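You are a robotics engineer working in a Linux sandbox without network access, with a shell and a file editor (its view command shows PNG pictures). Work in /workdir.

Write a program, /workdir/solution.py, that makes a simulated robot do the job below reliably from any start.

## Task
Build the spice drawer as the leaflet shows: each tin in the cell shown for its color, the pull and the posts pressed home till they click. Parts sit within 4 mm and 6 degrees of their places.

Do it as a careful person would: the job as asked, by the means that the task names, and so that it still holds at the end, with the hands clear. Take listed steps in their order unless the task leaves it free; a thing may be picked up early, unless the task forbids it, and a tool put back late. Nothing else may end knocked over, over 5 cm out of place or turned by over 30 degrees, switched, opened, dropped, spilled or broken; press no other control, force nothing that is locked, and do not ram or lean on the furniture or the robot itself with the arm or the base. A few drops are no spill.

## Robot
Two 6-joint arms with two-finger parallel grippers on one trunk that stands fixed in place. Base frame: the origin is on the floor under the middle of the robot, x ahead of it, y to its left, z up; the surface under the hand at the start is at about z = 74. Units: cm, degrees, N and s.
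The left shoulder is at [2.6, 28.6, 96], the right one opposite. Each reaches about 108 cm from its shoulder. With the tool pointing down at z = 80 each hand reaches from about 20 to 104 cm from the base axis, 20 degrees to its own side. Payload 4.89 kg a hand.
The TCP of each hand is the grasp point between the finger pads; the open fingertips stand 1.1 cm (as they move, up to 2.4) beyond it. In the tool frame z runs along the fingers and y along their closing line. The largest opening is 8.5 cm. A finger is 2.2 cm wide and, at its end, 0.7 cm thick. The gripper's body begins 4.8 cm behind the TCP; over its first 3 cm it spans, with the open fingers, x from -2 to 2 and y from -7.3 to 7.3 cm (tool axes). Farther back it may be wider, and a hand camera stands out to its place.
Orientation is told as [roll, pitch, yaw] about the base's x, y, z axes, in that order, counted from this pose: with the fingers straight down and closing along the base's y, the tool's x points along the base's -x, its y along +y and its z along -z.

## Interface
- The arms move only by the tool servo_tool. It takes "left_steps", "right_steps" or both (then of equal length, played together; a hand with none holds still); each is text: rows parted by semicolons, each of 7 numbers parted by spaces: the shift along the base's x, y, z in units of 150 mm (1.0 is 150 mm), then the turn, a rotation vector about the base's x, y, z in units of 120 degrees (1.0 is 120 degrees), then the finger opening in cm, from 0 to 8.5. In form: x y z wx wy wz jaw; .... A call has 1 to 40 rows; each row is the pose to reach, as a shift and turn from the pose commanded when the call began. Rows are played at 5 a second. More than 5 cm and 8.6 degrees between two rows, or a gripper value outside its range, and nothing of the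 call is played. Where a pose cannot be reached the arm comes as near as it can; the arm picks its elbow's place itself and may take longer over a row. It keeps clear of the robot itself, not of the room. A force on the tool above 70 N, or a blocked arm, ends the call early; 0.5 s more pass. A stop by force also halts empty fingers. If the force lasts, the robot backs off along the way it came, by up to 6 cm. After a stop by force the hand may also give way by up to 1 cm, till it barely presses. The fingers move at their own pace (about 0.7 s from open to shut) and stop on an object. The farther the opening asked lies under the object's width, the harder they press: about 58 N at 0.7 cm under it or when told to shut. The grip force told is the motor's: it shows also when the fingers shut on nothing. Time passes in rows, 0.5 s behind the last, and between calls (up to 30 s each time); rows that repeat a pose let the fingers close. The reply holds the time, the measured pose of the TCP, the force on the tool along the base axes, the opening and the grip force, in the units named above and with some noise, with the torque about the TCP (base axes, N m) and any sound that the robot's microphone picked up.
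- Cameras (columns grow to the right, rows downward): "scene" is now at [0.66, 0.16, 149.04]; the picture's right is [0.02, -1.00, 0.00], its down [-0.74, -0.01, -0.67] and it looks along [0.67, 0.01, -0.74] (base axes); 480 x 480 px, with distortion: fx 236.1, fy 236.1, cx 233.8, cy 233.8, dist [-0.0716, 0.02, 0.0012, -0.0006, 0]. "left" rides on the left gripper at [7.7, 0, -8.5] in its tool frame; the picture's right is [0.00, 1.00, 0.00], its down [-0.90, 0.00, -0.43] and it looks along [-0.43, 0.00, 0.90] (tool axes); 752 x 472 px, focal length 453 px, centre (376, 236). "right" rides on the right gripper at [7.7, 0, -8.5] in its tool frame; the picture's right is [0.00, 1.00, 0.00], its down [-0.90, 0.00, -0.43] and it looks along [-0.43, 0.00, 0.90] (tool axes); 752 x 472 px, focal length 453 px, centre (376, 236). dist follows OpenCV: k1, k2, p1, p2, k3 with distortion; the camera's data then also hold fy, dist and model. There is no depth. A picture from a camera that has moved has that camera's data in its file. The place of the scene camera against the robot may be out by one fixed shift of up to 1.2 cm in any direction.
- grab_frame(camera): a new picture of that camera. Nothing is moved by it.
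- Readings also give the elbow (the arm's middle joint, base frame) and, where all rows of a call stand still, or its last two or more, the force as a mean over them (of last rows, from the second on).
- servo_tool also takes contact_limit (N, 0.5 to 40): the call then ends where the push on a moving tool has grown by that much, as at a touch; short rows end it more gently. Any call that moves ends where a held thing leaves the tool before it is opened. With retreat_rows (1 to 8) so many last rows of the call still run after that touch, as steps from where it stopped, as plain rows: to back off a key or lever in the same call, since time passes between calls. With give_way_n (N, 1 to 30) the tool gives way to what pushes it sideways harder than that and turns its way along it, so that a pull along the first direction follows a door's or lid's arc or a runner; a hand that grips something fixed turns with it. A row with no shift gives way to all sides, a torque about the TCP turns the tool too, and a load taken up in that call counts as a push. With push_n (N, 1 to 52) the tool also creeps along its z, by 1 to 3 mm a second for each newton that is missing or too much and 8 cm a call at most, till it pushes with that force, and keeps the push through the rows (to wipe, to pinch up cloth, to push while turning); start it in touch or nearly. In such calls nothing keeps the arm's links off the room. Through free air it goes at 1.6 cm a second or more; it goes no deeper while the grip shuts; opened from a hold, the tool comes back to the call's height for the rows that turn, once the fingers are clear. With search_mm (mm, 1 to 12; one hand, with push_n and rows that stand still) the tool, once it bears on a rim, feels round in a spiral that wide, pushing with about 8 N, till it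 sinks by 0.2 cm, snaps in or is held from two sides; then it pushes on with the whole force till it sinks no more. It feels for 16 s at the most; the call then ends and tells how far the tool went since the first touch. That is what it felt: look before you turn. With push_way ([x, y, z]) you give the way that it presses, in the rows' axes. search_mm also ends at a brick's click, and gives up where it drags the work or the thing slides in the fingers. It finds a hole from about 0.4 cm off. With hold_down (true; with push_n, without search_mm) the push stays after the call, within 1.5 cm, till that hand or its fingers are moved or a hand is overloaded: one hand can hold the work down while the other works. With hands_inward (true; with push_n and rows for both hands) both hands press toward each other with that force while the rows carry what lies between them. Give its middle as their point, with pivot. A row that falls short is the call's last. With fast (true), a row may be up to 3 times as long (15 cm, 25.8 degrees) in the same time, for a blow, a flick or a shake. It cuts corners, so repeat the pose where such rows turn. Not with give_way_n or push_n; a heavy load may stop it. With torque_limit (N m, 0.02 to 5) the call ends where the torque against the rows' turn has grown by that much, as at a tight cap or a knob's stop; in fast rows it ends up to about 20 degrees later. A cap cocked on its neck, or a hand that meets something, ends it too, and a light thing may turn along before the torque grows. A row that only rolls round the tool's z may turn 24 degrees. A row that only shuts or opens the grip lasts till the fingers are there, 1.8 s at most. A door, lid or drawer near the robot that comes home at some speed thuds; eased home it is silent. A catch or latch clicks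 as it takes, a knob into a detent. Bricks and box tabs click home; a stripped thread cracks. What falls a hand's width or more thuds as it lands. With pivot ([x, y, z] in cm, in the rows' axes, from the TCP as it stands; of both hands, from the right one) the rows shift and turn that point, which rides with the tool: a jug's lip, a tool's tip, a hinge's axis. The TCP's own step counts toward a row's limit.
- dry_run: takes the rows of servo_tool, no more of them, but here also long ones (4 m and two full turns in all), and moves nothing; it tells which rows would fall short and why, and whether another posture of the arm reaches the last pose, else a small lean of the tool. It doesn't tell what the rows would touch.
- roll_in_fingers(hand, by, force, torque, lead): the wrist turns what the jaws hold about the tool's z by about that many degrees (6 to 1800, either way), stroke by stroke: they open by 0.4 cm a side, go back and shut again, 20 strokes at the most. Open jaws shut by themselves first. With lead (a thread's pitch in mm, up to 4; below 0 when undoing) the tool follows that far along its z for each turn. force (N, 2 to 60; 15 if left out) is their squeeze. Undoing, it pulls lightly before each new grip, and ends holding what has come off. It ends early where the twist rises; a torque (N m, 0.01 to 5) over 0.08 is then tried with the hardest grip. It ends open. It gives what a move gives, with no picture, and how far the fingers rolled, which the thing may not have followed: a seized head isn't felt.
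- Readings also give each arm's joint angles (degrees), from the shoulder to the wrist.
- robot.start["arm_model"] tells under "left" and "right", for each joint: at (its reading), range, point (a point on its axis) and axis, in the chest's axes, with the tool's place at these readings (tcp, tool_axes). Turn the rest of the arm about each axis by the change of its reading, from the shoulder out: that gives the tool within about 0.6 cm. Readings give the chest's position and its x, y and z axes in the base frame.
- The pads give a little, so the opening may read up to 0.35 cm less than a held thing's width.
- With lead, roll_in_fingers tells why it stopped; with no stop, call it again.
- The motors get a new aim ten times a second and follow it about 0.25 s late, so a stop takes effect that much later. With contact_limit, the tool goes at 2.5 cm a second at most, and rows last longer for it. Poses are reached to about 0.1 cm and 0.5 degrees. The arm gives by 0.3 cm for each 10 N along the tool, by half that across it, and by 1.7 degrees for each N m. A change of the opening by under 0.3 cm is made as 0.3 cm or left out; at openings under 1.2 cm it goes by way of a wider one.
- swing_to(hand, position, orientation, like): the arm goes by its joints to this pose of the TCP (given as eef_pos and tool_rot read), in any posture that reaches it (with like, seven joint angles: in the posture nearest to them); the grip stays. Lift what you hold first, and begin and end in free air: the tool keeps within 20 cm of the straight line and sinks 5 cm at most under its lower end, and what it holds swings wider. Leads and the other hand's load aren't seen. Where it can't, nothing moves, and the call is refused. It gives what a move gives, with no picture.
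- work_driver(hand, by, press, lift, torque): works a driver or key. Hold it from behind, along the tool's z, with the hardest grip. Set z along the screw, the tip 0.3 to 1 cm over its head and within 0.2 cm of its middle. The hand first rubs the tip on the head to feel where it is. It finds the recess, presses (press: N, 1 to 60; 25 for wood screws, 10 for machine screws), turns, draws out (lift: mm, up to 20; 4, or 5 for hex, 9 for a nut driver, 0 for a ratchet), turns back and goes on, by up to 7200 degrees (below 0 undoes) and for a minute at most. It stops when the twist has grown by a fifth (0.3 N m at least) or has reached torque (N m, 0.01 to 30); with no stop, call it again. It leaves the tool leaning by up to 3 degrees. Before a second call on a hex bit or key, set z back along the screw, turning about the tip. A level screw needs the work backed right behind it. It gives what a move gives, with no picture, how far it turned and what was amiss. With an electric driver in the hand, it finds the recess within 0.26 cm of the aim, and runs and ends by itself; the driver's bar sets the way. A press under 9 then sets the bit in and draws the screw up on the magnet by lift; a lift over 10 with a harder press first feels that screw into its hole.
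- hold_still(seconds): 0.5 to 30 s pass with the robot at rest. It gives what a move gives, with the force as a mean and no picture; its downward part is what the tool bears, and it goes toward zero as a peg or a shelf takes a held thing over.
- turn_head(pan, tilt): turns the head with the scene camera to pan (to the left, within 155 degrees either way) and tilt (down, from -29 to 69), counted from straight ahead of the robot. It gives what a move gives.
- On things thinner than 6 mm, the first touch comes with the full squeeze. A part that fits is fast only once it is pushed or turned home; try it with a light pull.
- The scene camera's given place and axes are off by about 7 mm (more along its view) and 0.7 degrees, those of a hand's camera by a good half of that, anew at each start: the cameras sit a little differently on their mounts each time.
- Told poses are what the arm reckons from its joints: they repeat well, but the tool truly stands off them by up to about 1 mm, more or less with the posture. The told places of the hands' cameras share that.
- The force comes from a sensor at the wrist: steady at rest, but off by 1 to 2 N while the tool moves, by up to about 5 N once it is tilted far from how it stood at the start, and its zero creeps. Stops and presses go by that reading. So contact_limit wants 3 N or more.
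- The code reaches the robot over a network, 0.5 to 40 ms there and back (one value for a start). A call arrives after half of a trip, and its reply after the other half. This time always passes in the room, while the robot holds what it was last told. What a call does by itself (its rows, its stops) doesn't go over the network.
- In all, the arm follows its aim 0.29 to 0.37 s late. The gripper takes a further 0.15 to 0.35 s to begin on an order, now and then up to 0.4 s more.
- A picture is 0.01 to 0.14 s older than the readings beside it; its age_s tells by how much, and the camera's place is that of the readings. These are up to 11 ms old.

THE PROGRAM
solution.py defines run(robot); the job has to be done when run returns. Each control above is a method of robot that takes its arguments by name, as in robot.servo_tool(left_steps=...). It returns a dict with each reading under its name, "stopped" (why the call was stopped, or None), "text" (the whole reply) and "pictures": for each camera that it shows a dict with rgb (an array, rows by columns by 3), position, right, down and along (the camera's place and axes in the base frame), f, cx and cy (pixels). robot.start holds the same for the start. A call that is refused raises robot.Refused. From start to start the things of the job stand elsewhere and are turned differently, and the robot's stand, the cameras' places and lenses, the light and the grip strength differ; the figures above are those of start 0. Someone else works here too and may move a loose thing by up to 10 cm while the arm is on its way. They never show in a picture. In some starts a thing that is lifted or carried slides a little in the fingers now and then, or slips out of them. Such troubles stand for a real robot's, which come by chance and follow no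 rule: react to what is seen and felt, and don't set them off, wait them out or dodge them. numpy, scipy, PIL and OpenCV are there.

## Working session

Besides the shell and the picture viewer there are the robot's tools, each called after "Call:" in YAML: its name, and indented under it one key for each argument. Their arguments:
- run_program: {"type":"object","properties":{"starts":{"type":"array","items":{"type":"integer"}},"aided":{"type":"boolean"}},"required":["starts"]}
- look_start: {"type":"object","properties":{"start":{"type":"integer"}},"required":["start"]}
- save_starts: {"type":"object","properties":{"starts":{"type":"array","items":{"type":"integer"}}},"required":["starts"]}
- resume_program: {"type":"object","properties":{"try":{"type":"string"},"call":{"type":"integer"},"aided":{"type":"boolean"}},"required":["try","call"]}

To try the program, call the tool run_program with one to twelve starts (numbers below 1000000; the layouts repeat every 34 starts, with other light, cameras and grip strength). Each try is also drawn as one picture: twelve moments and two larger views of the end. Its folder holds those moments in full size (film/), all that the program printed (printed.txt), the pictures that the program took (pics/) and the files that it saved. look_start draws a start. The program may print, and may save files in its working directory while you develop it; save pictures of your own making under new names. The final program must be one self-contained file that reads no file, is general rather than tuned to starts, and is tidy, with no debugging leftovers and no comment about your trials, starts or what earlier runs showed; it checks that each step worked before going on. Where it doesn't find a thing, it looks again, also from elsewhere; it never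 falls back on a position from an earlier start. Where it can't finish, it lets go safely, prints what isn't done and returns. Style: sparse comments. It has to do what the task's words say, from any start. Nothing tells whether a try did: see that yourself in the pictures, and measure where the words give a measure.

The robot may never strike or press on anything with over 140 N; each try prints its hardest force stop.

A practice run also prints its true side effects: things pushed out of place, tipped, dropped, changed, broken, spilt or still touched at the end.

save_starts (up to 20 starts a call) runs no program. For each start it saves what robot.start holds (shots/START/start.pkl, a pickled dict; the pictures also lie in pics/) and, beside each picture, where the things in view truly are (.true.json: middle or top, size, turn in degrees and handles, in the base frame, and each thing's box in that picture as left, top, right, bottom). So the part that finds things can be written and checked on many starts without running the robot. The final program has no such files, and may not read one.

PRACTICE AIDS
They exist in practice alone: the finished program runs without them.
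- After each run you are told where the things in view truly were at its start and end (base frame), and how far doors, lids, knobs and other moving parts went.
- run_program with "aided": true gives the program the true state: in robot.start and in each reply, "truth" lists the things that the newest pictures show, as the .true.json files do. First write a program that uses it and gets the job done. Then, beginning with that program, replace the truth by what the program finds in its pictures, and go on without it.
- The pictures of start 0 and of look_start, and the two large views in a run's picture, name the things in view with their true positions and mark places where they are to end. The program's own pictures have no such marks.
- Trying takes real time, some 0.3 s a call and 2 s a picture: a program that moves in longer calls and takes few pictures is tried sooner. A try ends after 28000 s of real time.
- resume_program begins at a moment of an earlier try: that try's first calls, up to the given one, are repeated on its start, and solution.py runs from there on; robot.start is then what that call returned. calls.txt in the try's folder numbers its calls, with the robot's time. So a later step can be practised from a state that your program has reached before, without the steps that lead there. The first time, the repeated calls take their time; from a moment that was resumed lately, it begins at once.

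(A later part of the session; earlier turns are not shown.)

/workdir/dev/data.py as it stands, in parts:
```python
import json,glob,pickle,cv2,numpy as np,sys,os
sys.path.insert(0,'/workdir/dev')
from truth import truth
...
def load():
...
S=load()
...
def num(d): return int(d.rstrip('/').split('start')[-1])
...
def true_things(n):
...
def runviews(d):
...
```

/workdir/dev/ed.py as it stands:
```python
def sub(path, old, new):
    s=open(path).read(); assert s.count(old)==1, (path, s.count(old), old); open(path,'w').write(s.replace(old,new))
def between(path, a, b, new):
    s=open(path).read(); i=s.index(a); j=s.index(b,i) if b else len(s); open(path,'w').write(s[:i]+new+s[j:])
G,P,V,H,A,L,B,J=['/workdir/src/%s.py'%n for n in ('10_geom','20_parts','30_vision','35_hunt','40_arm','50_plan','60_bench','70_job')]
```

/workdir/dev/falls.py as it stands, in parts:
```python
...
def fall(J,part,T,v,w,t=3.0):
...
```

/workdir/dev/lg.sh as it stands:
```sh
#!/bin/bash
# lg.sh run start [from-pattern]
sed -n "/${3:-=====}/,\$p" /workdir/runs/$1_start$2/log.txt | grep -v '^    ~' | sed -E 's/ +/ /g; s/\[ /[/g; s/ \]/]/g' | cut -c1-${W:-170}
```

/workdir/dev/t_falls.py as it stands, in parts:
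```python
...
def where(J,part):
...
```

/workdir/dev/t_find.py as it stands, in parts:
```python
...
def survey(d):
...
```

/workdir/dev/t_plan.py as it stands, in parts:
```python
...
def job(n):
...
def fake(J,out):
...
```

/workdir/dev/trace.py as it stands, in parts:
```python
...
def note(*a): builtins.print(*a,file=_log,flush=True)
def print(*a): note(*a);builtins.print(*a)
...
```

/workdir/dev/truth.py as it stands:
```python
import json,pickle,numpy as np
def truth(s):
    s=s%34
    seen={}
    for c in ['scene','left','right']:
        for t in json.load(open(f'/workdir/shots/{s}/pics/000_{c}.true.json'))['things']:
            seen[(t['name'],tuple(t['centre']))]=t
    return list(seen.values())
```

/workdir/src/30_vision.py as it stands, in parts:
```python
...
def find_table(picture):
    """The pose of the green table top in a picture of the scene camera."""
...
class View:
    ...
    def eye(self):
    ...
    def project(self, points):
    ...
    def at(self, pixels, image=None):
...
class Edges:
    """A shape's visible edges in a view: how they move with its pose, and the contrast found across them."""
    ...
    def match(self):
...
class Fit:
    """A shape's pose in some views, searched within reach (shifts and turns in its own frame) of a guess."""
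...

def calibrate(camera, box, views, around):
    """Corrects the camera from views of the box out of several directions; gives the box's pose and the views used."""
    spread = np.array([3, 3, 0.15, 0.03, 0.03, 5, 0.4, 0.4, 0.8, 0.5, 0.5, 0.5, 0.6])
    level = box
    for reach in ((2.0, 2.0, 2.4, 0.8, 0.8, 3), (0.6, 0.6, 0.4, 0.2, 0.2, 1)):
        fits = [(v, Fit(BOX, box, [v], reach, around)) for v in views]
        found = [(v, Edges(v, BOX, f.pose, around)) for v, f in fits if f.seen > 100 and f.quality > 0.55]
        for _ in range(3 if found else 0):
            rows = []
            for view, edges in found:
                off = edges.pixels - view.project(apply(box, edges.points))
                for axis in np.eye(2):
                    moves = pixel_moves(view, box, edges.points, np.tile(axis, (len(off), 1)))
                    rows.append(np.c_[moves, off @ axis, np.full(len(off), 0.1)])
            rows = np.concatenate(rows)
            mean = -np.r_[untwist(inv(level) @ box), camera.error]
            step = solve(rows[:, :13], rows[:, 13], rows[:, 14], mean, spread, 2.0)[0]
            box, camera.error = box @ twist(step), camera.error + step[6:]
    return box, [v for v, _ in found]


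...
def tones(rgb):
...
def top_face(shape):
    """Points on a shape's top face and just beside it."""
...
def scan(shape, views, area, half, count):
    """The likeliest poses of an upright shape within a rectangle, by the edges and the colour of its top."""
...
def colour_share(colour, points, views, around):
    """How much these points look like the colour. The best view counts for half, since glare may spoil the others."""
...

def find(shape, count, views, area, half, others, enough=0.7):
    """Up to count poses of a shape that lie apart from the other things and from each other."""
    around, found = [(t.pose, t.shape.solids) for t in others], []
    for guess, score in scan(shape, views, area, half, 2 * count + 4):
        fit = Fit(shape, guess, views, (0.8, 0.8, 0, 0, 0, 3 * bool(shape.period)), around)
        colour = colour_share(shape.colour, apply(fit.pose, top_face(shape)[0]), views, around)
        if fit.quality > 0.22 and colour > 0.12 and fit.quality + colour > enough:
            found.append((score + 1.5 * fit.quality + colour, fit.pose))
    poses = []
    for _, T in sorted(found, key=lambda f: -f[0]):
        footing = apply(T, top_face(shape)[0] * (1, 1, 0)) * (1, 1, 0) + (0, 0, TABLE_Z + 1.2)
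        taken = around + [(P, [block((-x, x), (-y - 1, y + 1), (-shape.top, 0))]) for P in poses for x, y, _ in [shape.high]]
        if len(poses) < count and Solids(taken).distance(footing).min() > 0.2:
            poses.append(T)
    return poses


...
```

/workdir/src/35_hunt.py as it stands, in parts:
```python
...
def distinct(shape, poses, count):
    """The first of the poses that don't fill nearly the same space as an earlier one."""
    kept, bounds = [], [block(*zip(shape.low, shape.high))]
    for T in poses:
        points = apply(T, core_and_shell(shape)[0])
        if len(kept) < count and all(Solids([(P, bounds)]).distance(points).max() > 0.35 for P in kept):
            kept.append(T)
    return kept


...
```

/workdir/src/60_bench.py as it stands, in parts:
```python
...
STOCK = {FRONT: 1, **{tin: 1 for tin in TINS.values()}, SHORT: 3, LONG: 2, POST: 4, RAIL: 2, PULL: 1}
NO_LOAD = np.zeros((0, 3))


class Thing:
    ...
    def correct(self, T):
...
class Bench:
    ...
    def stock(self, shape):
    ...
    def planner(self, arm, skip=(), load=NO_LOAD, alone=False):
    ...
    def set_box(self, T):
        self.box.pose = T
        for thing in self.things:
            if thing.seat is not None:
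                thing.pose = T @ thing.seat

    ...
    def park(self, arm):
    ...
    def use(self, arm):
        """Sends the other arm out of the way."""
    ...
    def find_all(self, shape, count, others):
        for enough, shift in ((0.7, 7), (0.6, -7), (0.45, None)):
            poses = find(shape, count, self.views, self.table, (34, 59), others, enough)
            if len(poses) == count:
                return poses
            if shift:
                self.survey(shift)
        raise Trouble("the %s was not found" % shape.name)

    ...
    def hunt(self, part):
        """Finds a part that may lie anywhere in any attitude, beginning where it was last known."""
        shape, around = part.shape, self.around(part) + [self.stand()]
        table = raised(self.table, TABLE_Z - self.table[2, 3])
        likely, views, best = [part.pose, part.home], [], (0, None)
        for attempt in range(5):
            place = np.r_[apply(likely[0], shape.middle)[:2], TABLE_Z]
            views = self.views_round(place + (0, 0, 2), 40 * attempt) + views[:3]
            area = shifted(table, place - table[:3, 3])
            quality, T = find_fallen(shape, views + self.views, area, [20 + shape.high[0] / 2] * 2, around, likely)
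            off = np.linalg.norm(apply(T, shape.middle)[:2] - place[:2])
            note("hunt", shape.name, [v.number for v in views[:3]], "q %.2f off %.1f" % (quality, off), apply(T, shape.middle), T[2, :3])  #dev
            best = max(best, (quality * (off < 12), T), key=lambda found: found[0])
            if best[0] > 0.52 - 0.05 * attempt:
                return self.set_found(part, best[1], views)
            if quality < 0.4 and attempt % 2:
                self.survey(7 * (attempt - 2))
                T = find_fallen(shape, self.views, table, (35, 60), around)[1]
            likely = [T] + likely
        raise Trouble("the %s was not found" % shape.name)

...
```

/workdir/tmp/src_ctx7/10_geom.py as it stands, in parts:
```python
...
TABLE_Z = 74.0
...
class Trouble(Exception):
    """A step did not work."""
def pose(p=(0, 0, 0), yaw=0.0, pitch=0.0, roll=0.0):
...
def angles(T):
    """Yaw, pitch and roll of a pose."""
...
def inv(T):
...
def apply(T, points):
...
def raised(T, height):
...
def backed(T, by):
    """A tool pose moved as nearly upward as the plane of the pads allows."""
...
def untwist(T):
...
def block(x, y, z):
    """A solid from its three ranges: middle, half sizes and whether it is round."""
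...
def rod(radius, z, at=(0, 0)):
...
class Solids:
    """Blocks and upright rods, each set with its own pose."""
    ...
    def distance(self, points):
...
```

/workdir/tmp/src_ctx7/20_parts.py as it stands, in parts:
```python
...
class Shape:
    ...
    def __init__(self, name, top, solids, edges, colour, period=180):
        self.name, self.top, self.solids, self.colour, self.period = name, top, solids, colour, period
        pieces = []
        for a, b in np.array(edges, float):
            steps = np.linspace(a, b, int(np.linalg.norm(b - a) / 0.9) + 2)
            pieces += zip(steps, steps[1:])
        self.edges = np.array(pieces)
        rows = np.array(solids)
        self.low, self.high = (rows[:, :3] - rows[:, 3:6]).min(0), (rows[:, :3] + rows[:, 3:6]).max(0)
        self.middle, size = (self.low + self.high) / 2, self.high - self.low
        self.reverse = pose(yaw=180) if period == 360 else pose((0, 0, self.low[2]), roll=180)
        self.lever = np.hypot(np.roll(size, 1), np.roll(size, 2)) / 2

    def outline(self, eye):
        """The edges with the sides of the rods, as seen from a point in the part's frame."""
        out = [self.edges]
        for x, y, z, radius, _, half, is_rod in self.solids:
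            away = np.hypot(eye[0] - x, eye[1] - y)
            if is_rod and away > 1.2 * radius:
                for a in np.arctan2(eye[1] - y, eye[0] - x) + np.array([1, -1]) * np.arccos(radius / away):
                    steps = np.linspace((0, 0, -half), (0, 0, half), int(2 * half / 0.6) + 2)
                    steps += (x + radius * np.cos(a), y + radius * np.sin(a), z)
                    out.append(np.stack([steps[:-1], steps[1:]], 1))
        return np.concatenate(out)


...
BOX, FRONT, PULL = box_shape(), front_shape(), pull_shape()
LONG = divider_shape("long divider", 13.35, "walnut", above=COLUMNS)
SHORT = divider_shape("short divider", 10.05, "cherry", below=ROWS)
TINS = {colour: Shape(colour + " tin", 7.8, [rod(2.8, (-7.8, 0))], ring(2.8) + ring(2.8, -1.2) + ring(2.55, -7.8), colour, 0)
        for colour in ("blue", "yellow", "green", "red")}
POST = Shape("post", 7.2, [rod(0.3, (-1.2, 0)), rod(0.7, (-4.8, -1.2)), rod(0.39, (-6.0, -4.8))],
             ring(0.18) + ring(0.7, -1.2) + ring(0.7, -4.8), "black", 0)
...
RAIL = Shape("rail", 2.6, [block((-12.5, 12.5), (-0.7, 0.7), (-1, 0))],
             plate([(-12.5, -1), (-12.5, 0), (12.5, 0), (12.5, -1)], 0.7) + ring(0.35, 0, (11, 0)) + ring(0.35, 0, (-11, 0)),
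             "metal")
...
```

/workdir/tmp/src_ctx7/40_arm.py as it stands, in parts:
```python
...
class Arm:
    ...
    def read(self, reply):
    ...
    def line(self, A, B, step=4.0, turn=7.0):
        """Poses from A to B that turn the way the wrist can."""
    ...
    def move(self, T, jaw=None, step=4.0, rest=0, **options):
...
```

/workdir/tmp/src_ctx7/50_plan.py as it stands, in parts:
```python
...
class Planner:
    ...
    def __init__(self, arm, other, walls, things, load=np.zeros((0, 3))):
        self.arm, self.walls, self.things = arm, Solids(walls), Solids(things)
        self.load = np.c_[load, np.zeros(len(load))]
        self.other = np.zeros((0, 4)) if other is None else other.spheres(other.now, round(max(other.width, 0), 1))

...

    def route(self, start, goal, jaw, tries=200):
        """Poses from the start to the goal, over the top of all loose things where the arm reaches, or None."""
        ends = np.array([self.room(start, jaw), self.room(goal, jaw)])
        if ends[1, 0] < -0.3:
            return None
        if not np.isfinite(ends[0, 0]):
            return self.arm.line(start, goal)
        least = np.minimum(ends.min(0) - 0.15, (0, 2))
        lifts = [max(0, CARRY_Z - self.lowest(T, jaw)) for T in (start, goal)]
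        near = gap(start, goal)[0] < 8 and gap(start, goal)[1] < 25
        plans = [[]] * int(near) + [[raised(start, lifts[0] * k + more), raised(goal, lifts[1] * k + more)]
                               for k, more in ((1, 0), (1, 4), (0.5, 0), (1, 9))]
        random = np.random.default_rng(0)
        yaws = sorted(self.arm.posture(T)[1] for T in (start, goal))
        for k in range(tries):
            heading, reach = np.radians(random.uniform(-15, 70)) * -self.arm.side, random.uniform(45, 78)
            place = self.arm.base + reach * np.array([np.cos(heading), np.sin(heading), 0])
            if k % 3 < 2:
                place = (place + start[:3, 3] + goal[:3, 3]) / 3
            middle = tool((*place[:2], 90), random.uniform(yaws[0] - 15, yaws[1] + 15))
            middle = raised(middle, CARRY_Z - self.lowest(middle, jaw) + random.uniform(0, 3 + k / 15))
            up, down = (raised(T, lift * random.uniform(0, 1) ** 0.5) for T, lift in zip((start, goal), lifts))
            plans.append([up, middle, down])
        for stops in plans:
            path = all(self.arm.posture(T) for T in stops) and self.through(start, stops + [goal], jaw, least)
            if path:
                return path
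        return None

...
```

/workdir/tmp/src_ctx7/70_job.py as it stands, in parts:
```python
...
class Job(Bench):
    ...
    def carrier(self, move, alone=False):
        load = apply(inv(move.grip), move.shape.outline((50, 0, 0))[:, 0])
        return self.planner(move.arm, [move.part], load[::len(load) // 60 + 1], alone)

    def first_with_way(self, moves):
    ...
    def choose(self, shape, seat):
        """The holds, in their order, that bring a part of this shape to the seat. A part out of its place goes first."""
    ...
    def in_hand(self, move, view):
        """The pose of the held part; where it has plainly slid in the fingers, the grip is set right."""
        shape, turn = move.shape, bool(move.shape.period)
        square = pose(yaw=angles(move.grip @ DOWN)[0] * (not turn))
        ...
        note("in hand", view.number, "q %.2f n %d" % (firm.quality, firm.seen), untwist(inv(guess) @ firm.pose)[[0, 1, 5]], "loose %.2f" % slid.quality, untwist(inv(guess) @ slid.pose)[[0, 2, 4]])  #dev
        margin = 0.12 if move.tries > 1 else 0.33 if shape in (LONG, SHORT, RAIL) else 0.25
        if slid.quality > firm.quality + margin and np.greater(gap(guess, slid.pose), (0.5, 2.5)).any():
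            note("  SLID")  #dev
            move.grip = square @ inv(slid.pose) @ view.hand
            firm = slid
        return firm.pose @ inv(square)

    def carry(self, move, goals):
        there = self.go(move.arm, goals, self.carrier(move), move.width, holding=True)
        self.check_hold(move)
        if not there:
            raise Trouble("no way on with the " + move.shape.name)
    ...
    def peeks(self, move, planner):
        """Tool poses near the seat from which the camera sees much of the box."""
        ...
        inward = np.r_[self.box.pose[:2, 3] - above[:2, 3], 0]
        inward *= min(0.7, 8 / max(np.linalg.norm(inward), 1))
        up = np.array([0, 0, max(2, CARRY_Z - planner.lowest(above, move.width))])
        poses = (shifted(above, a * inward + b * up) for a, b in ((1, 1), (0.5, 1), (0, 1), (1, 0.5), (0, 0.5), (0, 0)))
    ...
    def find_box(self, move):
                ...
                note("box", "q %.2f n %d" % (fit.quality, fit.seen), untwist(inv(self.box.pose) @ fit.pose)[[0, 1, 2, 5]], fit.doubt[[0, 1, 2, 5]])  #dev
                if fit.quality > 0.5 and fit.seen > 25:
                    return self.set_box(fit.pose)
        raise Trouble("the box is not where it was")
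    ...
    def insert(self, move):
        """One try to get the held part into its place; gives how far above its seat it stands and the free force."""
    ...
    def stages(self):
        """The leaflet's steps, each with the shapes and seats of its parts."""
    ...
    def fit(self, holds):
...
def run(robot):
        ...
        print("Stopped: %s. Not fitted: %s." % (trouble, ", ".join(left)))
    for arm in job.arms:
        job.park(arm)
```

```bash
cd /workdir && grep -v '^    ~' runs/018_start4/log.txt | head -30 | cut -c1-200; cd dev; python3 - <<'EOF'
from t_find import *
sv,table,tt=survey('/workdir/runs/018_start4')
sh=S.TINS['yellow'];T=[T for s,T in tt if s is sh][0];print(T[:3,3])
for g,s in S.scan(sh,sv,table,(34,59),6): 
    f=S.Fit(sh,g,sv,(.8,.8,0,0,0,0));print(g[:3,3],s,f.quality,S.colour_share('yellow',S.apply(f.pose,S.top_face(sh)[0]),sv,[]))
EOF
```

```text
calibrated left [-0.4   0.56  1.77  0.    0.13 -0.37 -0.25] 5 [69.88 -4.27 80.25] [94.13 -0.02  0.  ]
calibrated right [ 0.26 -0.2  -0.52 -0.02 -0.14  0.09  0.66] 6 [69.94 -4.18 80.43] [93.85  0.01 -0.01]
table q 0.52 n 1434 [87.93 -2.05] 0.1 [ 0.93  2.95 -0.   -0.    0.    0.12] [0.   0.   0.   0.   0.   0.01]
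box [69.94 -4.18 80.43] 93.8
front [76.24 16.85 86.6 ] 177.7
blue tin [ 79.8 -54.3  81.8] -0.0
yellow tin [ 53.18 -26.37  81.8 ] 0.0
green tin [ 68.49 -24.38  81.8 ] 0.0
red tin [ 69.37 -34.86  81.8 ] -0.0
short divider [74.33 30.36 80.  ] 3.7
short divider [73.78 37.95 80.  ] 3.8
short divider [74.08 34.16 80.  ] 3.7
long divider [90.74 -5.42 80.  ] 88.2
long divider [87.13 -5.31 80.  ] 88.2
post rack [ 84.91 -30.33  76.4 ] 88.7
post [ 84.77 -36.63  81.2 ] 88.7
post [ 84.87 -32.43  81.2 ] 88.7
post [ 84.96 -28.23  81.2 ] 88.7
post [ 85.06 -24.03  81.2 ] 88.7
rail [ 71.98 -41.7   76.6 ] -0.1
rail [ 71.96 -45.92  76.6 ] -0.1
pull [92.62 42.44 75.85] 113.8
{'red': (-9.9, 0.0), 'green': (-3.3, 6.6), 'blue': (9.9, 0.0), 'yellow': (3.3, -6.6)} leaflet [ 9.33  5.76  0.58 -0.    0.    5.96]
which way box -86.15485273495271 12.64337640919737
which way front 177.73039326922475 28.277941369704877
which way pull 113.84348286711318 6.249197699931948
which way pull 113.8387981287393 0.48912491947975667
which way pull 113.65266696380407 1.9780003300306603
which way pull -66.2243655021681 5.1737517999966585
which way pull -66.2092108766951 1.2117168191853196
[ 53.2 -26.5  81.8]
[ 69.393 -34.785  81.8  ] 0.97523355 0.5495311061753005 1.661191613587094e-08
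[ 68.472 -24.287  81.8  ] 0.93022174 0.5258369049149969 0.00036583150157494277
[90.541 40.258 81.8  ] 0.79531777 0.15083758367206931 0.33402469208599406
[ 79.933 -54.264  81.8  ] 0.7408913 0.5673809602445895 3.848369437685825e-08
[89.636 42.656 81.8  ] 0.66112626 0.1993027947940612 0.2756869355577388
[ 55.575 -25.513  81.8  ] 0.5908108 0.21048141085393365 0.48311557500318697
```

```bash
cd /workdir && cat > tmp/e2.py <<'EOF'
import sys; sys.path.insert(0,'/workdir/dev')
from ed import *
sub(B,'NO_LOAD = np.zeros((0, 3))\n','NO_LOAD = np.zeros((0, 3))\nWHOLE_TABLE = (38, 62)\n')
s=open(B).read().replace('(34, 59)','WHOLE_TABLE').replace('(35, 60)','WHOLE_TABLE');open(B,'w').write(s)
sub(V,'''        taken = around + [(P, [block((-x, x), (-y - 1, y + 1), (-shape.top, 0))]) for P in poses for x, y, _ in [shape.high]]
''','''        taken = [(t.pose, [t.shape.bounds]) for t in others]
        taken += [(P, [block((-x, x), (-y - 1, y + 1), (-shape.top, 0))]) for P in poses for x, y, _ in [shape.high]]
''')
sub(P,'''        self.middle, size =''','''        self.bounds = block(*zip(self.low, self.high)) if period else rod(self.high[0], (self.low[2], 0))
        self.middle, size =''')
sub(H,'''    kept, bounds = [], [block(*zip(shape.low, shape.high))]
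''','''    kept = []
''')
sub(H,'Solids([(P, bounds)])','Solids([(P, [shape.bounds])])')
EOF
python3 tmp/e2.py; cd dev; python3 - <<'EOF'
from data import *
import re
for n in range(34):
    tt=true_things(n);st=pickle.load(open(f'/workdir/shots/{n}/start.pkl','rb'));tab=S.find_table(st['pictures']['scene'])
    p=np.array([S.apply(S.inv(tab),T[:3,3])[:2] for s,T in tt]);print(n,p.min(0).round(1),p.max(0).round(1),end=' | ')
    # footing test against bounds
    for s,T in tt:
        if s is S.POST: continue
        f=S.apply(T,S.top_face(s)[0]*(1,1,0))*(1,1,0)+(0,0,75.2)
        d=S.Solids([(U,[u.bounds]) for u,U in tt if U is not T and u is not S.POST]).distance(f).min()
        if d<1.2: print(s.name,round(d,2),end=' ')
    print()
EOF
```

```text
0 [-24.4 -45.4] [ 8.9 40.8] | 
1 [-27.8 -47.4] [ 5.9 41.9] | 
2 [-23.1 -50.3] [ 8.4 43.9] | 
3 [-20.2 -48.7] [ 8.5 39.1] | 
4 [-33.8 -49.4] [ 5.7 47.5] | 
5 [-21.3 -53.1] [ 4.8 39.1] | 
6 [-29.3 -51.1] [ 7.3 38.9] | 
7 [-28.1 -54.1] [ 6.2 40.2] | 
8 [-16.8 -43.4] [18.3 43. ] | 
9 [-25.8 -54. ] [ 8.7 38.9] | 
10 [-30.4 -48.3] [10.7 40.9] | 
11 [-26.3 -54.3] [21.2 41. ] | 
12 [-26.8 -53.2] [ 6.1 41.4] | 
13 [-24.8 -49.1] [ 5.9 37.2] | 
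14 [-23.  -49.2] [12.6 41. ] | 
15 [-27.9 -50.6] [ 5.6 37.7] | 
16 [-23.3 -51.1] [ 8.9 42.7] | 
17 [-26.2 -50.4] [10.9 41. ] | 
18 [-24.9 -44.9] [ 3.6 48.5] | 
19 [-23.9 -52.3] [12.9 40.5] | 
20 [-22.9 -42.9] [ 7.3 48.7] | 
21 [-30.7 -47.7] [ 5.5 41.1] | 
22 [-28.8 -49.5] [ 9.7 46.8] | 
23 [-23.4 -45.8] [13.8 42.7] | 
24 [-28.6 -47. ] [ 6. 40.] | 
25 [-22. -53.] [ 8.2 41.1] | 
26 [-26.2 -45.4] [ 7.5 42.5] | 
27 [-28.7 -45.3] [ 4.8 41.4] | 
28 [-25.5 -49.1] [ 7.9 40.2] | 
29 [-26.4 -42.3] [ 9.  41.9] | 
30 [-27.2 -52.4] [ 7.9 41.7] | 
31 [-22.3 -53.9] [ 7.8 39.3] | 
32 [-24.6 -49. ] [ 8.7 43.1] | 
33 [-22.6 -53.2] [ 6.2 37.4] | 
```

```bash
cd /workdir && python3 - <<'EOF'
import re,glob,numpy as np
np.set_printoptions(precision=2,suppress=True,linewidth=220)
for d in sorted(glob.glob('runs/020_*')):
    z=None;out=[];cal=[];raw=[]
    for l in open(d+'/log.txt'):
        if l.startswith('calibrated'):
            v=re.findall(r'\[(.*?)\]',l);z=float(v[1].split()[2]);cal.append((l.split()[1][0],round(z-80.2,2),float(v[0].split()[2])))
        m=re.match(r'(box|base) q (\S+) n (\d+) \[(.*?)\]',l)
        if m and float(m[2])>.5 and int(m[3])>25: z+=float(m[4].split()[2])
        if l.startswith('chose'): name=l.split()[1];arm=l.split()[2 if 'tin' not in l and 'divider' not in l else 3][0]
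        m=re.match(r'  left (\S+)',l)
        if m and name in('long','short','front','rail'): out.append(float(m[1])+z-80.2);raw.append(float(m[1]))
    print(d[-2:],cal,'\n   raw',np.array(raw),'\n   anch',np.array(out))
EOF
```

```text
34 [('l', 0.0, -0.2), ('r', 0.1, -0.01)] 
   raw [-0.05 -0.1  -0.    0.02  0.02 -0.02 -0.05 -0.08] 
   anch [-0.02 -0.01 -0.01 -0.   -0.01 -0.02 -0.01 -0.01]
36 [('l', -0.1, 0.99), ('r', -0.02, -0.45)] 
   raw [0.03 0.73 0.12 0.08 0.09 0.05 0.01 0.01] 
   anch [-0.02  0.61  0.03  0.02  0.01 -0.04  0.04  0.03]
37 [('l', -0.1, -0.68), ('r', -0.04, 0.25)] 
   raw [0.53 0.01 0.1  0.12 0.17 0.12 0.03 0.01] 
   anch [ 0.52 -0.01 -0.02  0.02  0.06  0.02  0.03  0.  ]
38 [('l', 0.04, -0.01), ('r', 0.13, -0.43)] 
   raw [-0.1   1.4   0.08 -0.03 -0.04 -0.02 -0.08] 
   anch [ 0.03  1.51  0.22  0.03  0.01  0.01 -0.02]
40 [('l', 0.03, 0.54), ('r', 0.1, -0.02)] 
   raw [-0.06 -0.08 -0.04 -0.05 -0.03 -0.02 -0.06 -0.13] 
   anch [ 0.05  0.02 -0.01 -0.01  0.   -0.01  0.02 -0.03]
41 [('l', 0.16, 0.09), ('r', 0.0, -0.21)] 
   raw [] 
   anch []
43 [('l', -0.18, 0.51), ('r', -0.09, 0.65)] 
   raw [0.04 0.47 0.27 0.17 0.15 0.17 0.06 0.08] 
   anch [-0.04  0.36  0.07  0.   -0.02  0.   -0.02 -0.01]
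44 [('l', -0.02, 0.22), ('r', -0.09, 0.52)] 
   raw [ 0.04  0.01  0.07  0.01  0.08 -0.    0.07  0.09] 
   anch [ 0.02 -0.01  0.01 -0.02  0.02 -0.02  0.    0.01]
46 [('l', 0.3, 0.05), ('r', 0.16, -0.33)] 
   raw [-0.12 -0.11 -0.18 -0.14  2.98  0.2  -0.12] 
   anch [0.19 0.19 0.07 0.14 3.21 0.46 0.14]
47 [('l', 0.08, -0.78), ('r', 0.03, -1.01)] 
   raw [-0.03 -0.05 -0.1  -0.1  -0.07 -0.06 -0.05  0.03] 
   anch [ 0.    0.   -0.01  0.02  0.    0.01  0.03  0.09]
49 [('l', 0.04, 0.01), ('r', 0.02, -0.82)] 
   raw [-0.05 -0.03  0.01 -0.03  0.   -0.06 -0.03 -0.01] 
   anch [-0.01 -0.02  0.01 -0.01 -0.02 -0.03 -0.04 -0.01]
50 [('l', -0.01, -0.39), ('r', -0.01, 0.71)] 
   raw [0.01 0.02 0.05 0.01 0.05 0.   0.04 0.  ] 
   anch [ 0.02 -0.    0.01 -0.    0.02 -0.    0.03 -0.  ]
```

```bash
cd /workdir && cat > tmp/e3.py <<'EOF'
import sys; sys.path.insert(0,'/workdir/dev')
from ed import *
sub(V,'''    spread = np.array([3, 3, 0.15, 0.03''','''    spread = np.array([3, 3, CALZ, 0.03''')
sub(V,'''    level = box
''','''    level = box = standing(BOX, box)
''')
sub(V,'''def calibrate(camera''','''def standing(shape, T):
    return pose((*T[:2, 3], TABLE_Z + shape.top), angles(T)[0])


def calibrate(camera''')
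EOF
python3 tmp/e3.py; cat > dev/t_cal2.py <<'EOF'
from t_find import *
for d in sys.argv[1:]:
    D='/workdir/runs/'+d;V=runviews(D);L=open(D+'/log.txt').read();tt=true_things(num(D)%34);B=[T for s,T in tt if s is S.BOX][0];around=[(T,s.solids) for s,T in tt if s is S.FRONT]
    # views before each calibrated line
    ks=sorted(V);pos=[m.start() for m in re.finditer('calibrated',L)];last=[int(re.findall(r'~(\d+)',L[:p])[-1])+1 for p in pos]
    for h in ('left','right'):
        i=[k for k,p in enumerate(pos) if L[p:].split()[1]==h][0];close=[V[k] for k in ks if k<=last[i] and V[k].camera.name==h][-4:];sv=[V[k] for k in ks[:8] if V[k].camera.name==h]
        cam=close[0].camera
        for v in close+sv: v.camera=cam
        out=[]
        for S.CALZ in (.15,.04,.01):
            cam.error=np.zeros(7);box=B@S.pose((.2,-.2,0),.5)
            for vs in (close+sv,close): box,used=S.calibrate(cam,box,vs,around);break
            q=np.mean([S.Edges(v,S.BOX,S.standing(S.BOX,box),around).match().mean() for v in close])
            out.append('%s q%.2f cam %s'%((box[:3,3]-B[:3,3]).round(2),q,cam.error[[1,2,6]].round(2)))
        print(d[-2:],h[0],' | '.join(out),flush=True)
EOF
cd dev; (python3 t_cal2.py 020_start{34,36,37,38,40} > ../tmp/a.txt 2>&1 &  python3 t_cal2.py 020_start{43,44,46,47,49} > ../tmp/b.txt 2>&1; wait); cat ../tmp/a.txt ../tmp/b.txt | sed -E 's/ +/ /g; s/\[ /[/g'
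```

```text
34 l [0.01 -0.02 -0. ] q0.86 cam [-0.1 -0.2 -0. ] | [0.01 -0.02 -0. ] q0.86 cam [-0.1 -0.21 -0. ] | [0.01 -0.02 -0. ] q0.86 cam [-0.1 -0.21 -0. ]
34 r [0.02 -0.06 0.1 ] q0.73 cam [-0.31 -0.01 -0.06] | [0.02 -0.06 0.05] q0.81 cam [-0.31 0.04 -0.07] | [0.02 -0.06 0.01] q0.84 cam [-0.32 0.08 -0.07]
36 l [0.12 0.25 -0.1 ] q0.68 cam [0.17 0.99 0.41] | [0.12 0.25 -0.01] q0.81 cam [0.18 0.89 0.44] | [0.12 0.26 -0. ] q0.82 cam [0.17 0.91 0.31]
36 r [0.06 -0.07 -0. ] q0.86 cam [0.43 -0.47 0.18] | [0.06 -0.07 -0. ] q0.86 cam [0.43 -0.47 0.18] | [0.06 -0.07 -0. ] q0.86 cam [0.43 -0.47 0.18]
37 l [-0.07 -0.01 0.06] q0.83 cam [0.16 -0.86 0.18] | [-0.07 -0.01 0.03] q0.87 cam [0.16 -0.83 0.19] | [-0.07 -0.01 0. ] q0.88 cam [0.16 -0.81 0.2 ]
37 r [-0.06 0. -0.04] q0.84 cam [0.23 0.24 0.13] | [-0.06 0. -0.02] q0.86 cam [0.23 0.22 0.13] | [-0.06 0. -0. ] q0.86 cam [0.23 0.2 0.13]
38 l [0.03 -0.03 0.04] q0.83 cam [-0.02 -0.01 0.2 ] | [0.03 -0.03 0.02] q0.85 cam [-0.02 0.01 0.2 ] | [0.03 -0.03 0. ] q0.86 cam [-0.02 0.03 0.19]
38 r [0.02 0.05 0.13] q0.68 cam [0.05 -0.43 0.14] | [0.02 0.05 0.07] q0.78 cam [0.04 -0.37 0.14] | [0.02 0.05 0.01] q0.85 cam [0.04 -0.32 0.15]
40 l [0.07 0.11 0.01] q0.86 cam [-0.08 0.59 0.1 ] | [0.07 0.11 0.01] q0.86 cam [-0.08 0.6 0.1 ] | [0.07 0.11 0. ] q0.86 cam [-0.08 0.6 0.1 ]
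40 r [0.01 0.04 0.07] q0.78 cam [0.15 0.01 0.17] | [0.01 0.04 0.01] q0.84 cam [0.14 0.07 0.18] | [0.01 0.04 0. ] q0.84 cam [0.14 0.08 0.18]
43 l [0.01 -0.01 -0.18] q0.56 cam [-0.11 0.5 0.04] | [0.01 -0.01 -0.09] q0.76 cam [-0.11 0.42 0.03] | [0.01 -0.01 -0.01] q0.86 cam [-0.1 0.34 0.03]
43 r [0.01 0. -0.05] q0.84 cam [-0.21 0.61 0.08] | [0.01 0. -0.02] q0.88 cam [-0.21 0.56 0.11] | [0.01 0. -0. ] q0.88 cam [-0.22 0.55 0.12]
44 l [-0.03 0.08 -0.02] q0.91 cam [0.1 0.23 -0.1 ] | [-0.03 0.08 -0. ] q0.91 cam [0.1 0.21 -0.1 ] | [-0.03 0.08 -0. ] q0.91 cam [0.1 0.21 -0.1 ]
44 r [0.01 0. -0.08] q0.83 cam [-0.17 0.5 -0.09] | [0.01 0. -0.01] q0.90 cam [-0.17 0.43 -0.06] | [0.01 0. -0. ] q0.90 cam [-0.17 0.42 -0.05]
46 l [0.04 0.04 0.3 ] q0.34 cam [0.03 0.04 0.09] | [0.04 0.04 0.17] q0.55 cam [0.02 0.18 0.08] | [0.04 0.04 0.02] q0.86 cam [0.01 0.33 0.07]
46 r [0.03 -0.07 0.15] q0.62 cam [-0.22 -0.3 -0.31] | [0.03 -0.07 0.09] q0.74 cam [-0.23 -0.25 -0.32] | [0.03 -0.07 0.01] q0.84 cam [-0.23 -0.17 -0.32]
47 l [0.07 0.03 0.08] q0.80 cam [-0.26 -0.8 0.27] | [0.07 0.03 0.01] q0.88 cam [-0.27 -0.72 0.27] | [0.07 0.03 0. ] q0.88 cam [-0.27 -0.72 0.27]
47 r [0.08 -0.01 -0.04] q0.88 cam [0.21 -0.93 0.15] | [0.08 -0.01 -0. ] q0.91 cam [0.21 -0.97 0.14] | [0.08 -0.01 -0. ] q0.91 cam [0.21 -0.97 0.14]
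49 l [0.03 0. -0.03] q0.81 cam [0.16 0.07 -0.04] | [0.03 0. -0.01] q0.82 cam [0.16 0.04 -0.04] | [0.03 0. -0. ] q0.83 cam [0.16 0.03 -0.03]
49 r [0.11 -0.07 0.03] q0.83 cam [0.02 -0.83 -0.04] | [0.11 -0.07 0.01] q0.84 cam [0.02 -0.82 -0.03] | [0.11 -0.07 0. ] q0.84 cam [0.01 -0.81 -0.02]
```

```bash
cd /workdir && cat > tmp/e4.py <<'EOF'
import sys; sys.path.insert(0,'/workdir/dev')
from ed import *
sub(V,'[3, 3, CALZ, 0.03','[3, 3, 0.012, 0.03')
sub(V,'''def standing(shape, T):
    return pose((*T[:2, 3], TABLE_Z + shape.top), angles(T)[0])


''','')
sub(V,'level = box = standing(BOX, box)','level = box')
sub(V,'return box, [v for v, _ in found]','return BOX.standing(box), [v for v, _ in found]')
sub(P,'''    def outline(self, eye):''','''    def standing(self, T):
        return pose((*T[:2, 3], TABLE_Z + self.top), angles(T)[0])

    def outline(self, eye):''')
sub(B,'''        self.box.pose = T
        for thing in self.things:
            if thing.seat is not None:
                thing.pose = T @ thing.seat''','''        self.box.pose = BOX.standing(T)
        for thing in self.things:
            if thing.seat is not None:
                thing.pose = self.box.pose @ thing.seat''')
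sub(J,'''                if fit.quality > 0.5 and fit.seen > 25:
                    return self.set_box(fit.pose)''','''                if fit.quality > 0.42 and fit.seen > 25:
                    return self.set_box(fit.pose)''')
sub(J,'''        if fit.quality > 0.5 and fit.seen > 25:
            self.set_box(fit.pose @''','''        if fit.quality > 0.42 and fit.seen > 25:
            self.set_box(fit.pose @''')
sub(J,'''        margin = 0.12 if move.tries > 1 else 0.33 if shape in (LONG, SHORT, RAIL) else 0.25
''','''        margin = 0.12 if move.tries > 1 else 0.33
''')
sub(J,'''            firm = slid
        return firm.pose @ inv(square)
''','''            firm = slid
        if shape is PULL and pull_reversed(view, firm.pose):
            move.grip = PULL.reverse @ move.grip
            move.part.correct(move.part.pose @ PULL.reverse)
            raise Trouble("the pull is held back to front")
        return firm.pose @ inv(square)
''')
sub(V,'''def find(shape, count''','''def pull_reversed(view, T):
    """Whether a close view of the pull's end shows its middle leg on the other side."""
    end = 4.5 * np.sign(apply(inv(T), view.eye[:3, 3])[0])
    spots = apply(T, [[(end, y, z) for z in np.linspace(-1.6, -0.8, 9)] for y in (-0.385, 0.385)])
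    leg, other = tones(view.at(view.project(spots)).mean(1))[:, 1]
    note("pull leg", round(other - leg, 2))  #dev
    return other < leg - 0.25


def find(shape, count''')
EOF
python3 tmp/e4.py; for s in 34 36 37 38 40 43 44 46 47 49 50; do echo -n "$s: "; grep -E "^(box|base) q" runs/020_start$s/log.txt | awk '{print $3}' | sort -n | head -4 | tr '\n' ' '; grep -E "^in hand" runs/020_start$s/log.txt | awk '{print $5}' | sort -n | head -3 | tr '\n' ' '; echo; done; W=200 dev/lg.sh 020 46 "===== front" | head -60
```

```text
34: 0.00 0.00 0.58 0.71 0.46 0.46 0.47 
36: 0.00 0.00 0.48 0.51 0.50 0.50 0.52 
37: 0.00 0.00 0.75 0.80 0.46 0.48 0.48 
38: 0.59 0.60 0.61 0.61 0.31 0.31 0.33 
40: 0.00 0.00 0.62 0.63 0.36 0.40 0.41 
43: 0.00 0.00 0.65 0.66 0.43 0.48 0.48 
44: 0.00 0.64 0.77 0.78 0.44 0.50 0.51 
46: 0.52 0.55 0.55 0.56 0.25 0.30 0.31 
47: 0.00 0.00 0.73 0.77 0.47 0.49 0.53 
49: 0.55 0.76 0.76 0.77 0.43 0.45 0.52 
50: 0.00 0.00 0.62 0.71 0.42 0.43 0.47 
===== front
chose front left 0.1 w 1.8 grip [0. 0. -1.01] [0. -0. 0.] at [-174.48 0. 0.] 3.4 0
sight front #191 q 0.68 n 64 [0.01 0.08 -0.04]
in hand #197 q 0.53 n 23 [-0.01 0.02 -0.05] loose 0.91 [-0.16 0.36 0.1]
box q 0.83 n 161 [-0.02 0.14 0.01 0.05] [0. 0.01 0.01 0.03]
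in hand #200 q 0.48 n 23 [-0.01 -0.06 -0.02] loose 0.77 [-0.21 0.4 -0.34]
base q 0.84 n 31 [0.01 -0.01 -0.01 0.01] [0.01 0.02 0.02 0.06]
 depth -0.40 at [0.03 0.02] F [0. 0. 0.] M [0. 0. 0.]
 depth -0.10 at [0.02 0.03] F [0.19 -1.2 0.2] M [0.02 -0.02 0.02]
 depth 0.07 at [-0.01 0.06] F [0.09 -1.1 0.2] M [-0.13 0.07 0.05]
 depth 0.11 at [0.03 0.05] F [2.68 -1.03 5.] M [-0.06 0.09 0.01]
 depth 0.33 at [0.05 0.02] F [-0.51 -0.69 -0.3] M [0.02 -0.12 0.09]
 depth 0.51 at [0.04 0.01] F [0.1 0.1 0.2] M [-0.01 -0.03 0.07]
 depth 0.71 at [0.07 0.01] F [0.1 -0. 0.4] M [0.04 -0.02 0.03]
 left -0.12
seated #214 q 0.88 n 64 [0.01 0.06 0.03 0. 0.31 -0.05]
===== pull
chose pull left 0.9 w 3.8 grip [0. 0. 1.] [180. -0. 0.] at [-55.12 -0. -0.] 5.8 0
sight pull #216 q 0.70 n 52 [-0.13 0.01 0.16]
in hand #222 q 0.48 n 46 [0.02 -0.01 -0.07] loose 0.61 [-0. 0.2 0.66]
box q 0.75 n 64 [-0. -0.19 0.02 0.] [0.01 0.01 0.01 0.04]
in hand #225 q 0.36 n 47 [-0.03 0.06 0.05] loose 0.62 [0. 0.19 0.46]
base q 0.83 n 15 [-0.01 0.06 0. 0.04] [0.01 0.01 0.02 0.11]
 depth -0.35 at [0.02 0.] F [0. 0. 0.] M [0. 0. 0.]
 depth -0.03 at [0.02 0.] F [0.2 0.3 0.2] M [-0.03 0.03 0.02]
 depth 0.08 at [0.03 -0.02] F [-0.4 0. 1.2] M [0.01 -0.04 0.]
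 depth 0.10 at [0.02 -0.02] F [-0.61 -0.19 4.9] M [0.04 -0.27 -0.01]
 sweep 0 0.3
 depth 0.12 at [-0. -0.11] F [0.08 -1. 5.3] M [-0.06 -0.22 -0.07]
 sweep 0.15 0.3
 depth 0.14 at [0.13 -0.07] F [-0.01 -0.9 5.3] M [-0.11 -0.22 -0.07]
 sweep -0.3 0.3
 depth 0.20 at [-0.12 -0.11] F [0.68 -1.51 4.7] M [-0.09 -0.14 -0.1]
 sweep 0.45 0.4
 depth 0.21 at [0.31 -0.15] F [0.08 -1.4 3.5] M [-0.05 -0.12 -0.07]
 sweep -0.6 0.4
 depth 0.33 at [-0.24 -0.03] F [0.6 -0.11 0.6] M [0. 0.1 -0.01]
 depth 0.35 at [-0.25 -0.03] F [2.09 -0.42 4.1] M [0.03 0.2 0.]
 depth 0.36 at [-0.24 -0.04] F [0.19 -0.3 3.6] M [0.01 0.28 0.02]
 left 1.34
in hand #240 q 0.41 n 48 [-0.03 -0.01 -0.14] loose 0.65 [0. 0.2 -1.03]
box q 0.63 n 63 [0.04 0.03 -0.01 0.04] [0.01 0.01 0.01 0.05]
in hand #243 q 0.34 n 48 [-0.03 -0.01 -0.14] loose 0.67 [0.01 0.22 -1.2]
base q 0.80 n 15 [0.04 -0.16 0. -0.1] [0.01 0.01 0.02 0.11]
 depth -0.38 at [-0.06 0.01] F [0. 0. 0.] M [0. 0. 0.]
 depth -0.13 at [-0.05 -0.01] F [0. 0.2 0.1] M [-0.03 -0.01 -0.01]
 depth 0.10 at [-0.04 0.01] F [0.4 0.39 0.2] M [-0.03 0.07 -0.]
 depth 0.20 at [-0.02 -0.01] F [0. 0.3 2.4] M [-0.03 -0.08 -0.01]
 sweep 0 0.3
 depth 0.19 at [0. -0.06] F [-0.5 -0.29 0.6] M [-0.02 -0.08 -0.04]
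 depth 0.21 at [-0.01 -0.06] F [0.19 -0.5 5.9] M [-0.02 -0.28 -0.05]
 sweep 0.15 0.3
 depth 0.21 at [0.08 -0.11] F [-0.22 -1. 4.4] M [-0.09 -0.26 -0.1]
 sweep -0.3 0.3
 depth 0.28 at [-0.2 -0.03] F [1.49 -0.72 4.2] M [-0.04 0.15 -0.]
 sweep 0.45 0.4
 depth 0.34 at [0.14 -0.1] F [-2.42 -1.27 2.7] M [-0.1 0.25 0.02]
 depth 0.33 at [0.13 -0.1] F [0.39 -0.6 3.1] M [0.01 0.17 0.01]
 sweep -0.6 0.4
 depth 0.34 at [-0.28 -0.16] F [3.19 -0.94 3.5] M [-0.18 0.09 0.05]
```

```bash
cd /workdir && for d in runs/*; do [ -f $d/log.txt ] && grep -q "left the tool" $d/log.txt && { echo "== $d $(grep -c DROP $d/log.txt)"; grep -q DROP $d/log.txt || awk '/^=====/{p=$0} /left the tool/{print p; print prev2; print prev; print $0} {prev2=prev; prev=$0}' $d/log.txt | sed -E 's/ +/ /g' | cut -c1-150; }; done 2>/dev/null | head -90; grep -l SLID runs/*/log.txt
```

```text
== runs/013_start19 0
===== long divider
in hand #67 q 0.49 n 50 [-0. 0.06 0.31] loose 0.46 [ 0.05 -0.11 -2.82]
 ~68 t: 136.4 r [ 68.97 -57.03 82.9 ] [38.3 0.3 0. ] e [0.08 0.1 ] F [-0.4 0. -2. ] M [-0.03 -0.06 -0.01] w 0.61 
 ~69 t: 137.9 r [ 65.19 -53.98 93.19] [39.8 0.2 0.2] e [14.09 4.59] F [ 0.3 0.5 -0.6] M [-0.1 0.05 0. ] w 0.0 stopped in row 5 (right hand): the held 
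== runs/017_start21 0
===== short divider
in hand #94 q 0.83 n 25 [-0. -0.02 -0.02] loose 0.84 [-0.03 0.09 -0.16]
 ~95 t: 190.3 l [72.19 37.92 83.35] [ 1.8 -0.2 -0.1] e [0.07 0. ] F [ 1. -0.4 -0.7] M [0.07 0.15 0. ] w 0.59 
 ~96 t: 192.0 l [71.53 33.52 97.36] [-9.9 -0.1 0.1] e [29.52 77.29] F [0.1 0.1 0.1] M [0. 0.03 0.01] w 0.0 heard: thud | stopped in row 6 (left hand):
== runs/017_start33 0
===== post
in hand #392 q 0.56 n 31 [-0.05 -0.07 0. ] loose 0.58 [ 0.11 -0.17 0.95]
 ~393 t: 694.7 r [ 92.85 -31.86 82.97] [86.8 -0. 0.1] e [0.04 0. ] F [ 0.2 -0.1 -0.3] M [ 0.02 0.04 -0.02] w 1.36 
 ~394 t: 697.0 r [ 81.71 -12.27 93.07] [85.8 0.2 -0.1] e [3.15 0.37] F [0.6 0.4 0. ] M [-0.03 0.08 -0.01] w 0.0 heard: thud | stopped in row 9 (right 
== runs/019_start21 1
== runs/020_start47 0
===== rail
 ~453 t: 727.1 r [ 66.94 -48.82 77.72] [-14.5 -0. 0. ] e [0.03 0.05] F [1.2 0.3 0. ] M [-0.05 0.17 0.02] w 2.62 {'contact_limit': 5} 
 ~454 t: 729.1 r [ 66.94 -48.82 77.72] [-14.5 -0. 0. ] e [0. 0.] F [ 1.1 0.2 -0.2] M [-0.05 0.17 0.03] w 1.41 
 ~455 t: 730.2 r [ 66.96 -48.83 79.52] [-14.5 -0. 0. ] e [0.1 0. ] F [ 0.7 0.8 -0.7] M [-0.14 0.09 0.01] w 0.0 stopped in row 3 (right hand): the held
runs/019_start17/log.txt
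runs/019_start21/log.txt
runs/020_start38/log.txt
runs/020_start43/log.txt
runs/020_start46/log.txt
```

```bash
cd /workdir && cat > tmp/e5.py <<'EOF'
import sys; sys.path.insert(0,'/workdir/dev')
from ed import *
sub(L,'''        self.load = np.c_[load, np.zeros(len(load))]
''','''        self.load, self.pit = np.c_[load, np.zeros(len(load))], None
''')
sub(L,'''    def route(self''','''    def risk(self, stops):
        """How far a way leads over the pit, from which a fallen load could not be got out, with a little for its length."""
        points = np.concatenate([np.linspace(A[:3, 3], B[:3, 3], 12) for A, B in zip(stops, stops[1:])])
        return np.linalg.norm(np.diff(points, axis=0), axis=1) @ np.clip(1.1 - self.pit.distance(points[1:]) / 6, 0.1, 1.1)

    def route(self''')
sub(L,'''        for stops in plans:
            path =''','''        if self.pit:
            plans.sort(key=lambda stops: self.risk([start, *stops, goal]))
        for stops in plans:
            path =''')
sub(J,'''        return self.planner(move.arm, [move.part], load[::len(load) // 60 + 1], alone)
''','''        planner = self.planner(move.arm, [move.part], load[::len(load) // 60 + 1], alone)
        if move.shape is POST:
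            planner.pit = Solids([(self.box.pose, [block((-12.9, 12.9), (-9.6, 9.6), (0, 60))])])
        return planner
''')
sub(J,'''        inward *= min(0.7, 8 / max(np.linalg.norm(inward), 1))
''','''        inward *= 0 if planner.pit else min(0.7, 8 / max(np.linalg.norm(inward), 1))
''')
sub(J,'''    for arm in job.arms:
        job.park(arm)''','''    for arm in job.arms:
        with contextlib.suppress(Trouble):
            job.park(arm)''')
EOF
python3 tmp/e5.py; cat dev/t_plan.py | head -40; cd dev; cat > t_pit.py <<'EOF'
from falls import *
from t_falls import where
cnt={}
for n in map(int,sys.argv[1:]):
    J=job(n);fake(J,[]);rng=np.random.default_rng(n);line=[]
    for sh,seat in sum(J.stages(),[]):
        if not J.stock(sh): continue
        if sh is not S.POST:
            if sh is S.RAIL: break
            J.stock(sh)[0].seat=seat;J.set_box(J.box.pose);continue
        m=J.choose(sh,seat)[0]
        a=S.backed(m.part.pose@m.grip,m.how.lift+1.5);pl=J.carrier(m,True)
        goal=next(J.peeks(m,pl),None);t=time.time();path=pl.route(a,goal,m.width);line.append('%s%d r%.0f %.1fs'%(m.arm.name[0],len(path),pl.risk([a]+path),time.time()-t))
        for k in range(2):
            i=rng.integers(min(2,len(path)-1),min(len(path),11));A,B=([a]+path)[i]@S.inv(m.grip),path[i]@S.inv(m.grip)
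            T=fall(J,m.part,S.raised(B,-1.5),(B-A)[:3,3]*5,np.radians(S.untwist(B@S.inv(A))[3:])*5+rng.normal(0,.5,3))
            p=m.part.pose;m.part.pose=T;w=where(J,m.part);m.part.pose=p;cnt[w]=cnt.get(w,0)+1
        m.part.seat=m.seat;J.use(m.arm);J.set_box(J.box.pose)
    print(n,line,flush=True)
print(cnt)
EOF
(python3 t_pit.py $(seq 0 2 20) > ../tmp/a.txt 2>&1 & python3 t_pit.py $(seq 1 2 21) > ../tmp/b.txt 2>&1; wait); cat ../tmp/a.txt ../tmp/b.txt
```

```text
from data import *
import time
S.note=lambda *a:None
class R: pass
def job(n):
    r=R();r.start=pickle.load(open(f'/workdir/shots/{n}/start.pkl','rb'));J=S.Job(r)
    J.table_doubt=0;J.plan={'red': (-9.9, 0.0), 'green': (-3.3, 6.6), 'blue': (9.9, 0.0), 'yellow': (3.3, -6.6)}
    fs=[f for f in sorted(glob.glob('/workdir/runs/*/bench.pkl')) if num(os.path.dirname(f))%34==n]
    if fs:
        J.table,J.leaflet,th=pickle.load(open(fs[-1],'rb'));names={s.name:s for s in [*S.STOCK,S.BOX,S.POST_RACK]}
        J.things=[S.Thing(names[k],T) for k,T in th]
    else:
        yaw=round(S.angles(J.table)[0]/15)*15;J.table=S.pose(J.table[:3,3],yaw)@S.pose((1.7,1.5,0))
        J.things=[S.Thing(s,T) for s,T in true_things(n)]
        far=max(S.apply(S.inv(J.table),S.apply(t.pose,[(13,0,0),(-13,0,0)]))[:,0].max() for t in J.things if t.shape is S.LONG)
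        J.leaflet=J.table@S.pose((max(10,far+3),0,.5))
    J.box=[t for t in J.things if t.shape is S.BOX][0];return J
def fake(J,out):
    def play(self,poses,jaw=None,**k): self.now=poses[-1];return True
    S.Arm.play=play;S.Arm.look=lambda s:None;J.sight=J.look_again=lambda *a:None
    S.note=lambda *a:out.append('[draw %s %.1f %s>%s]'%(a[2][0],a[3],a[4],a[5])) if a[0]=='draw' else None
if __name__=='__main__':
  for n in map(int,sys.argv[1:]):
    J=job(n);out=[];t=time.time();fake(J,out)
    for sh,seat in sum(J.stages(),[]):
        if not J.stock(sh): out.append(sh.name[:2]+':?');continue
        try: m=J.choose(sh,seat)[0]
        except S.Trouble: out.append(sh.name[:2]+':NONE');p=J.stock(sh)[0];p.seat=seat
        else:
            m.part.seat=m.seat;J.use(m.arm);a=S.angles(m.grip@S.DOWN)
            if m.cost>3.5: out.append('%s%s%d'%(sh.name[0],m.arm.name[0].upper(),round(a[1]))+('/%d'%round(np.linalg.norm(m.grip[:2,3])) if sh is S.LONG else '')+('d%g'%m.drop if m.drop else '')+'(%.0f)'%m.cost)
        J.set_box(J.box.pose)
    print(n,' '.join(out),'%.0fs'%(time.time()-t),flush=True)
0 ['r21 r12 0.1s', 'r14 r8 0.0s', 'r11 r26 0.0s', 'r6 r6 0.0s']
2 ['r19 r13 0.1s', 'r12 r9 0.0s', 'r11 r21 0.0s', 'r6 r6 0.0s']
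4 ['r17 r12 0.0s', 'r14 r8 0.0s', 'r10 r23 0.0s', 'r6 r6 0.0s']
6 ['r23 r14 0.1s', 'r16 r10 0.0s', 'r11 r11 0.0s', 'r7 r6 0.0s']
8 ['r20 r12 0.1s', 'r14 r9 0.1s', 'r11 r26 0.0s', 'r7 r7 0.0s']
10 ['r22 r15 0.1s', 'r15 r10 0.1s', 'r10 r10 0.0s', 'r7 r5 0.0s']
12 ['r21 r12 0.1s', 'r14 r9 0.1s', 'r11 r22 0.0s', 'r5 r6 0.0s']
14 ['r19 r12 0.1s', 'r14 r8 0.0s', 'r11 r31 0.0s', 'r6 r7 0.0s']
16 ['r24 r13 0.1s', 'r16 r9 0.0s', 'r11 r17 0.0s', 'r6 r6 0.0s']
18 ['r18 r13 0.1s', 'r15 r9 0.0s', 'r12 r19 0.0s', 'r7 r7 0.0s']
20 ['r19 r16 0.1s', 'r13 r10 0.0s', 'r13 r14 0.0s', 'r8 r7 0.0s']
{'floor': 19, 'table': 50, 'cell': 16, 'onbox': 3}
1 ['r8 r7 0.0s', 'r12 r18 0.0s', 'r13 r9 0.0s', 'r21 r14 0.1s']
3 ['r21 r12 0.1s', 'r14 r8 0.1s', 'r12 r25 0.0s', 'r5 r6 0.0s']
5 ['r20 r12 0.1s', 'r11 r8 0.0s', 'r13 r26 0.0s', 'r7 r7 0.0s']
7 ['r18 r13 0.1s', 'r9 r9 0.0s', 'r12 r26 0.0s', 'r8 r8 0.0s']
9 ['r22 r12 0.1s', 'r14 r9 0.1s', 'r11 r21 0.0s', 'r5 r6 0.0s']
11 ['r21 r12 0.1s', 'r14 r9 0.0s', 'r11 r24 0.0s', 'r5 r6 0.0s']
13 ['r18 r12 0.1s', 'r13 r8 0.0s', 'r11 r27 0.0s', 'r7 r7 0.0s']
15 ['r19 r12 0.1s', 'r12 r8 0.0s', 'r11 r26 0.0s', 'r5 r6 0.0s']
17 ['r19 r13 0.1s', 'r13 r9 0.0s', 'r10 r14 0.0s', 'r5 r5 0.0s']
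19 ['r94 r20 0.2s', 'r9 r13 0.0s', 'r14 r9 0.0s', 'r5 r7 0.0s']
21 ['r9 r6 0.0s', 'r8 r6 0.0s', 'r19 r14 0.1s', 'r10 r27 0.0s']
{'table': 58, 'floor': 19, 'cell': 11}
```

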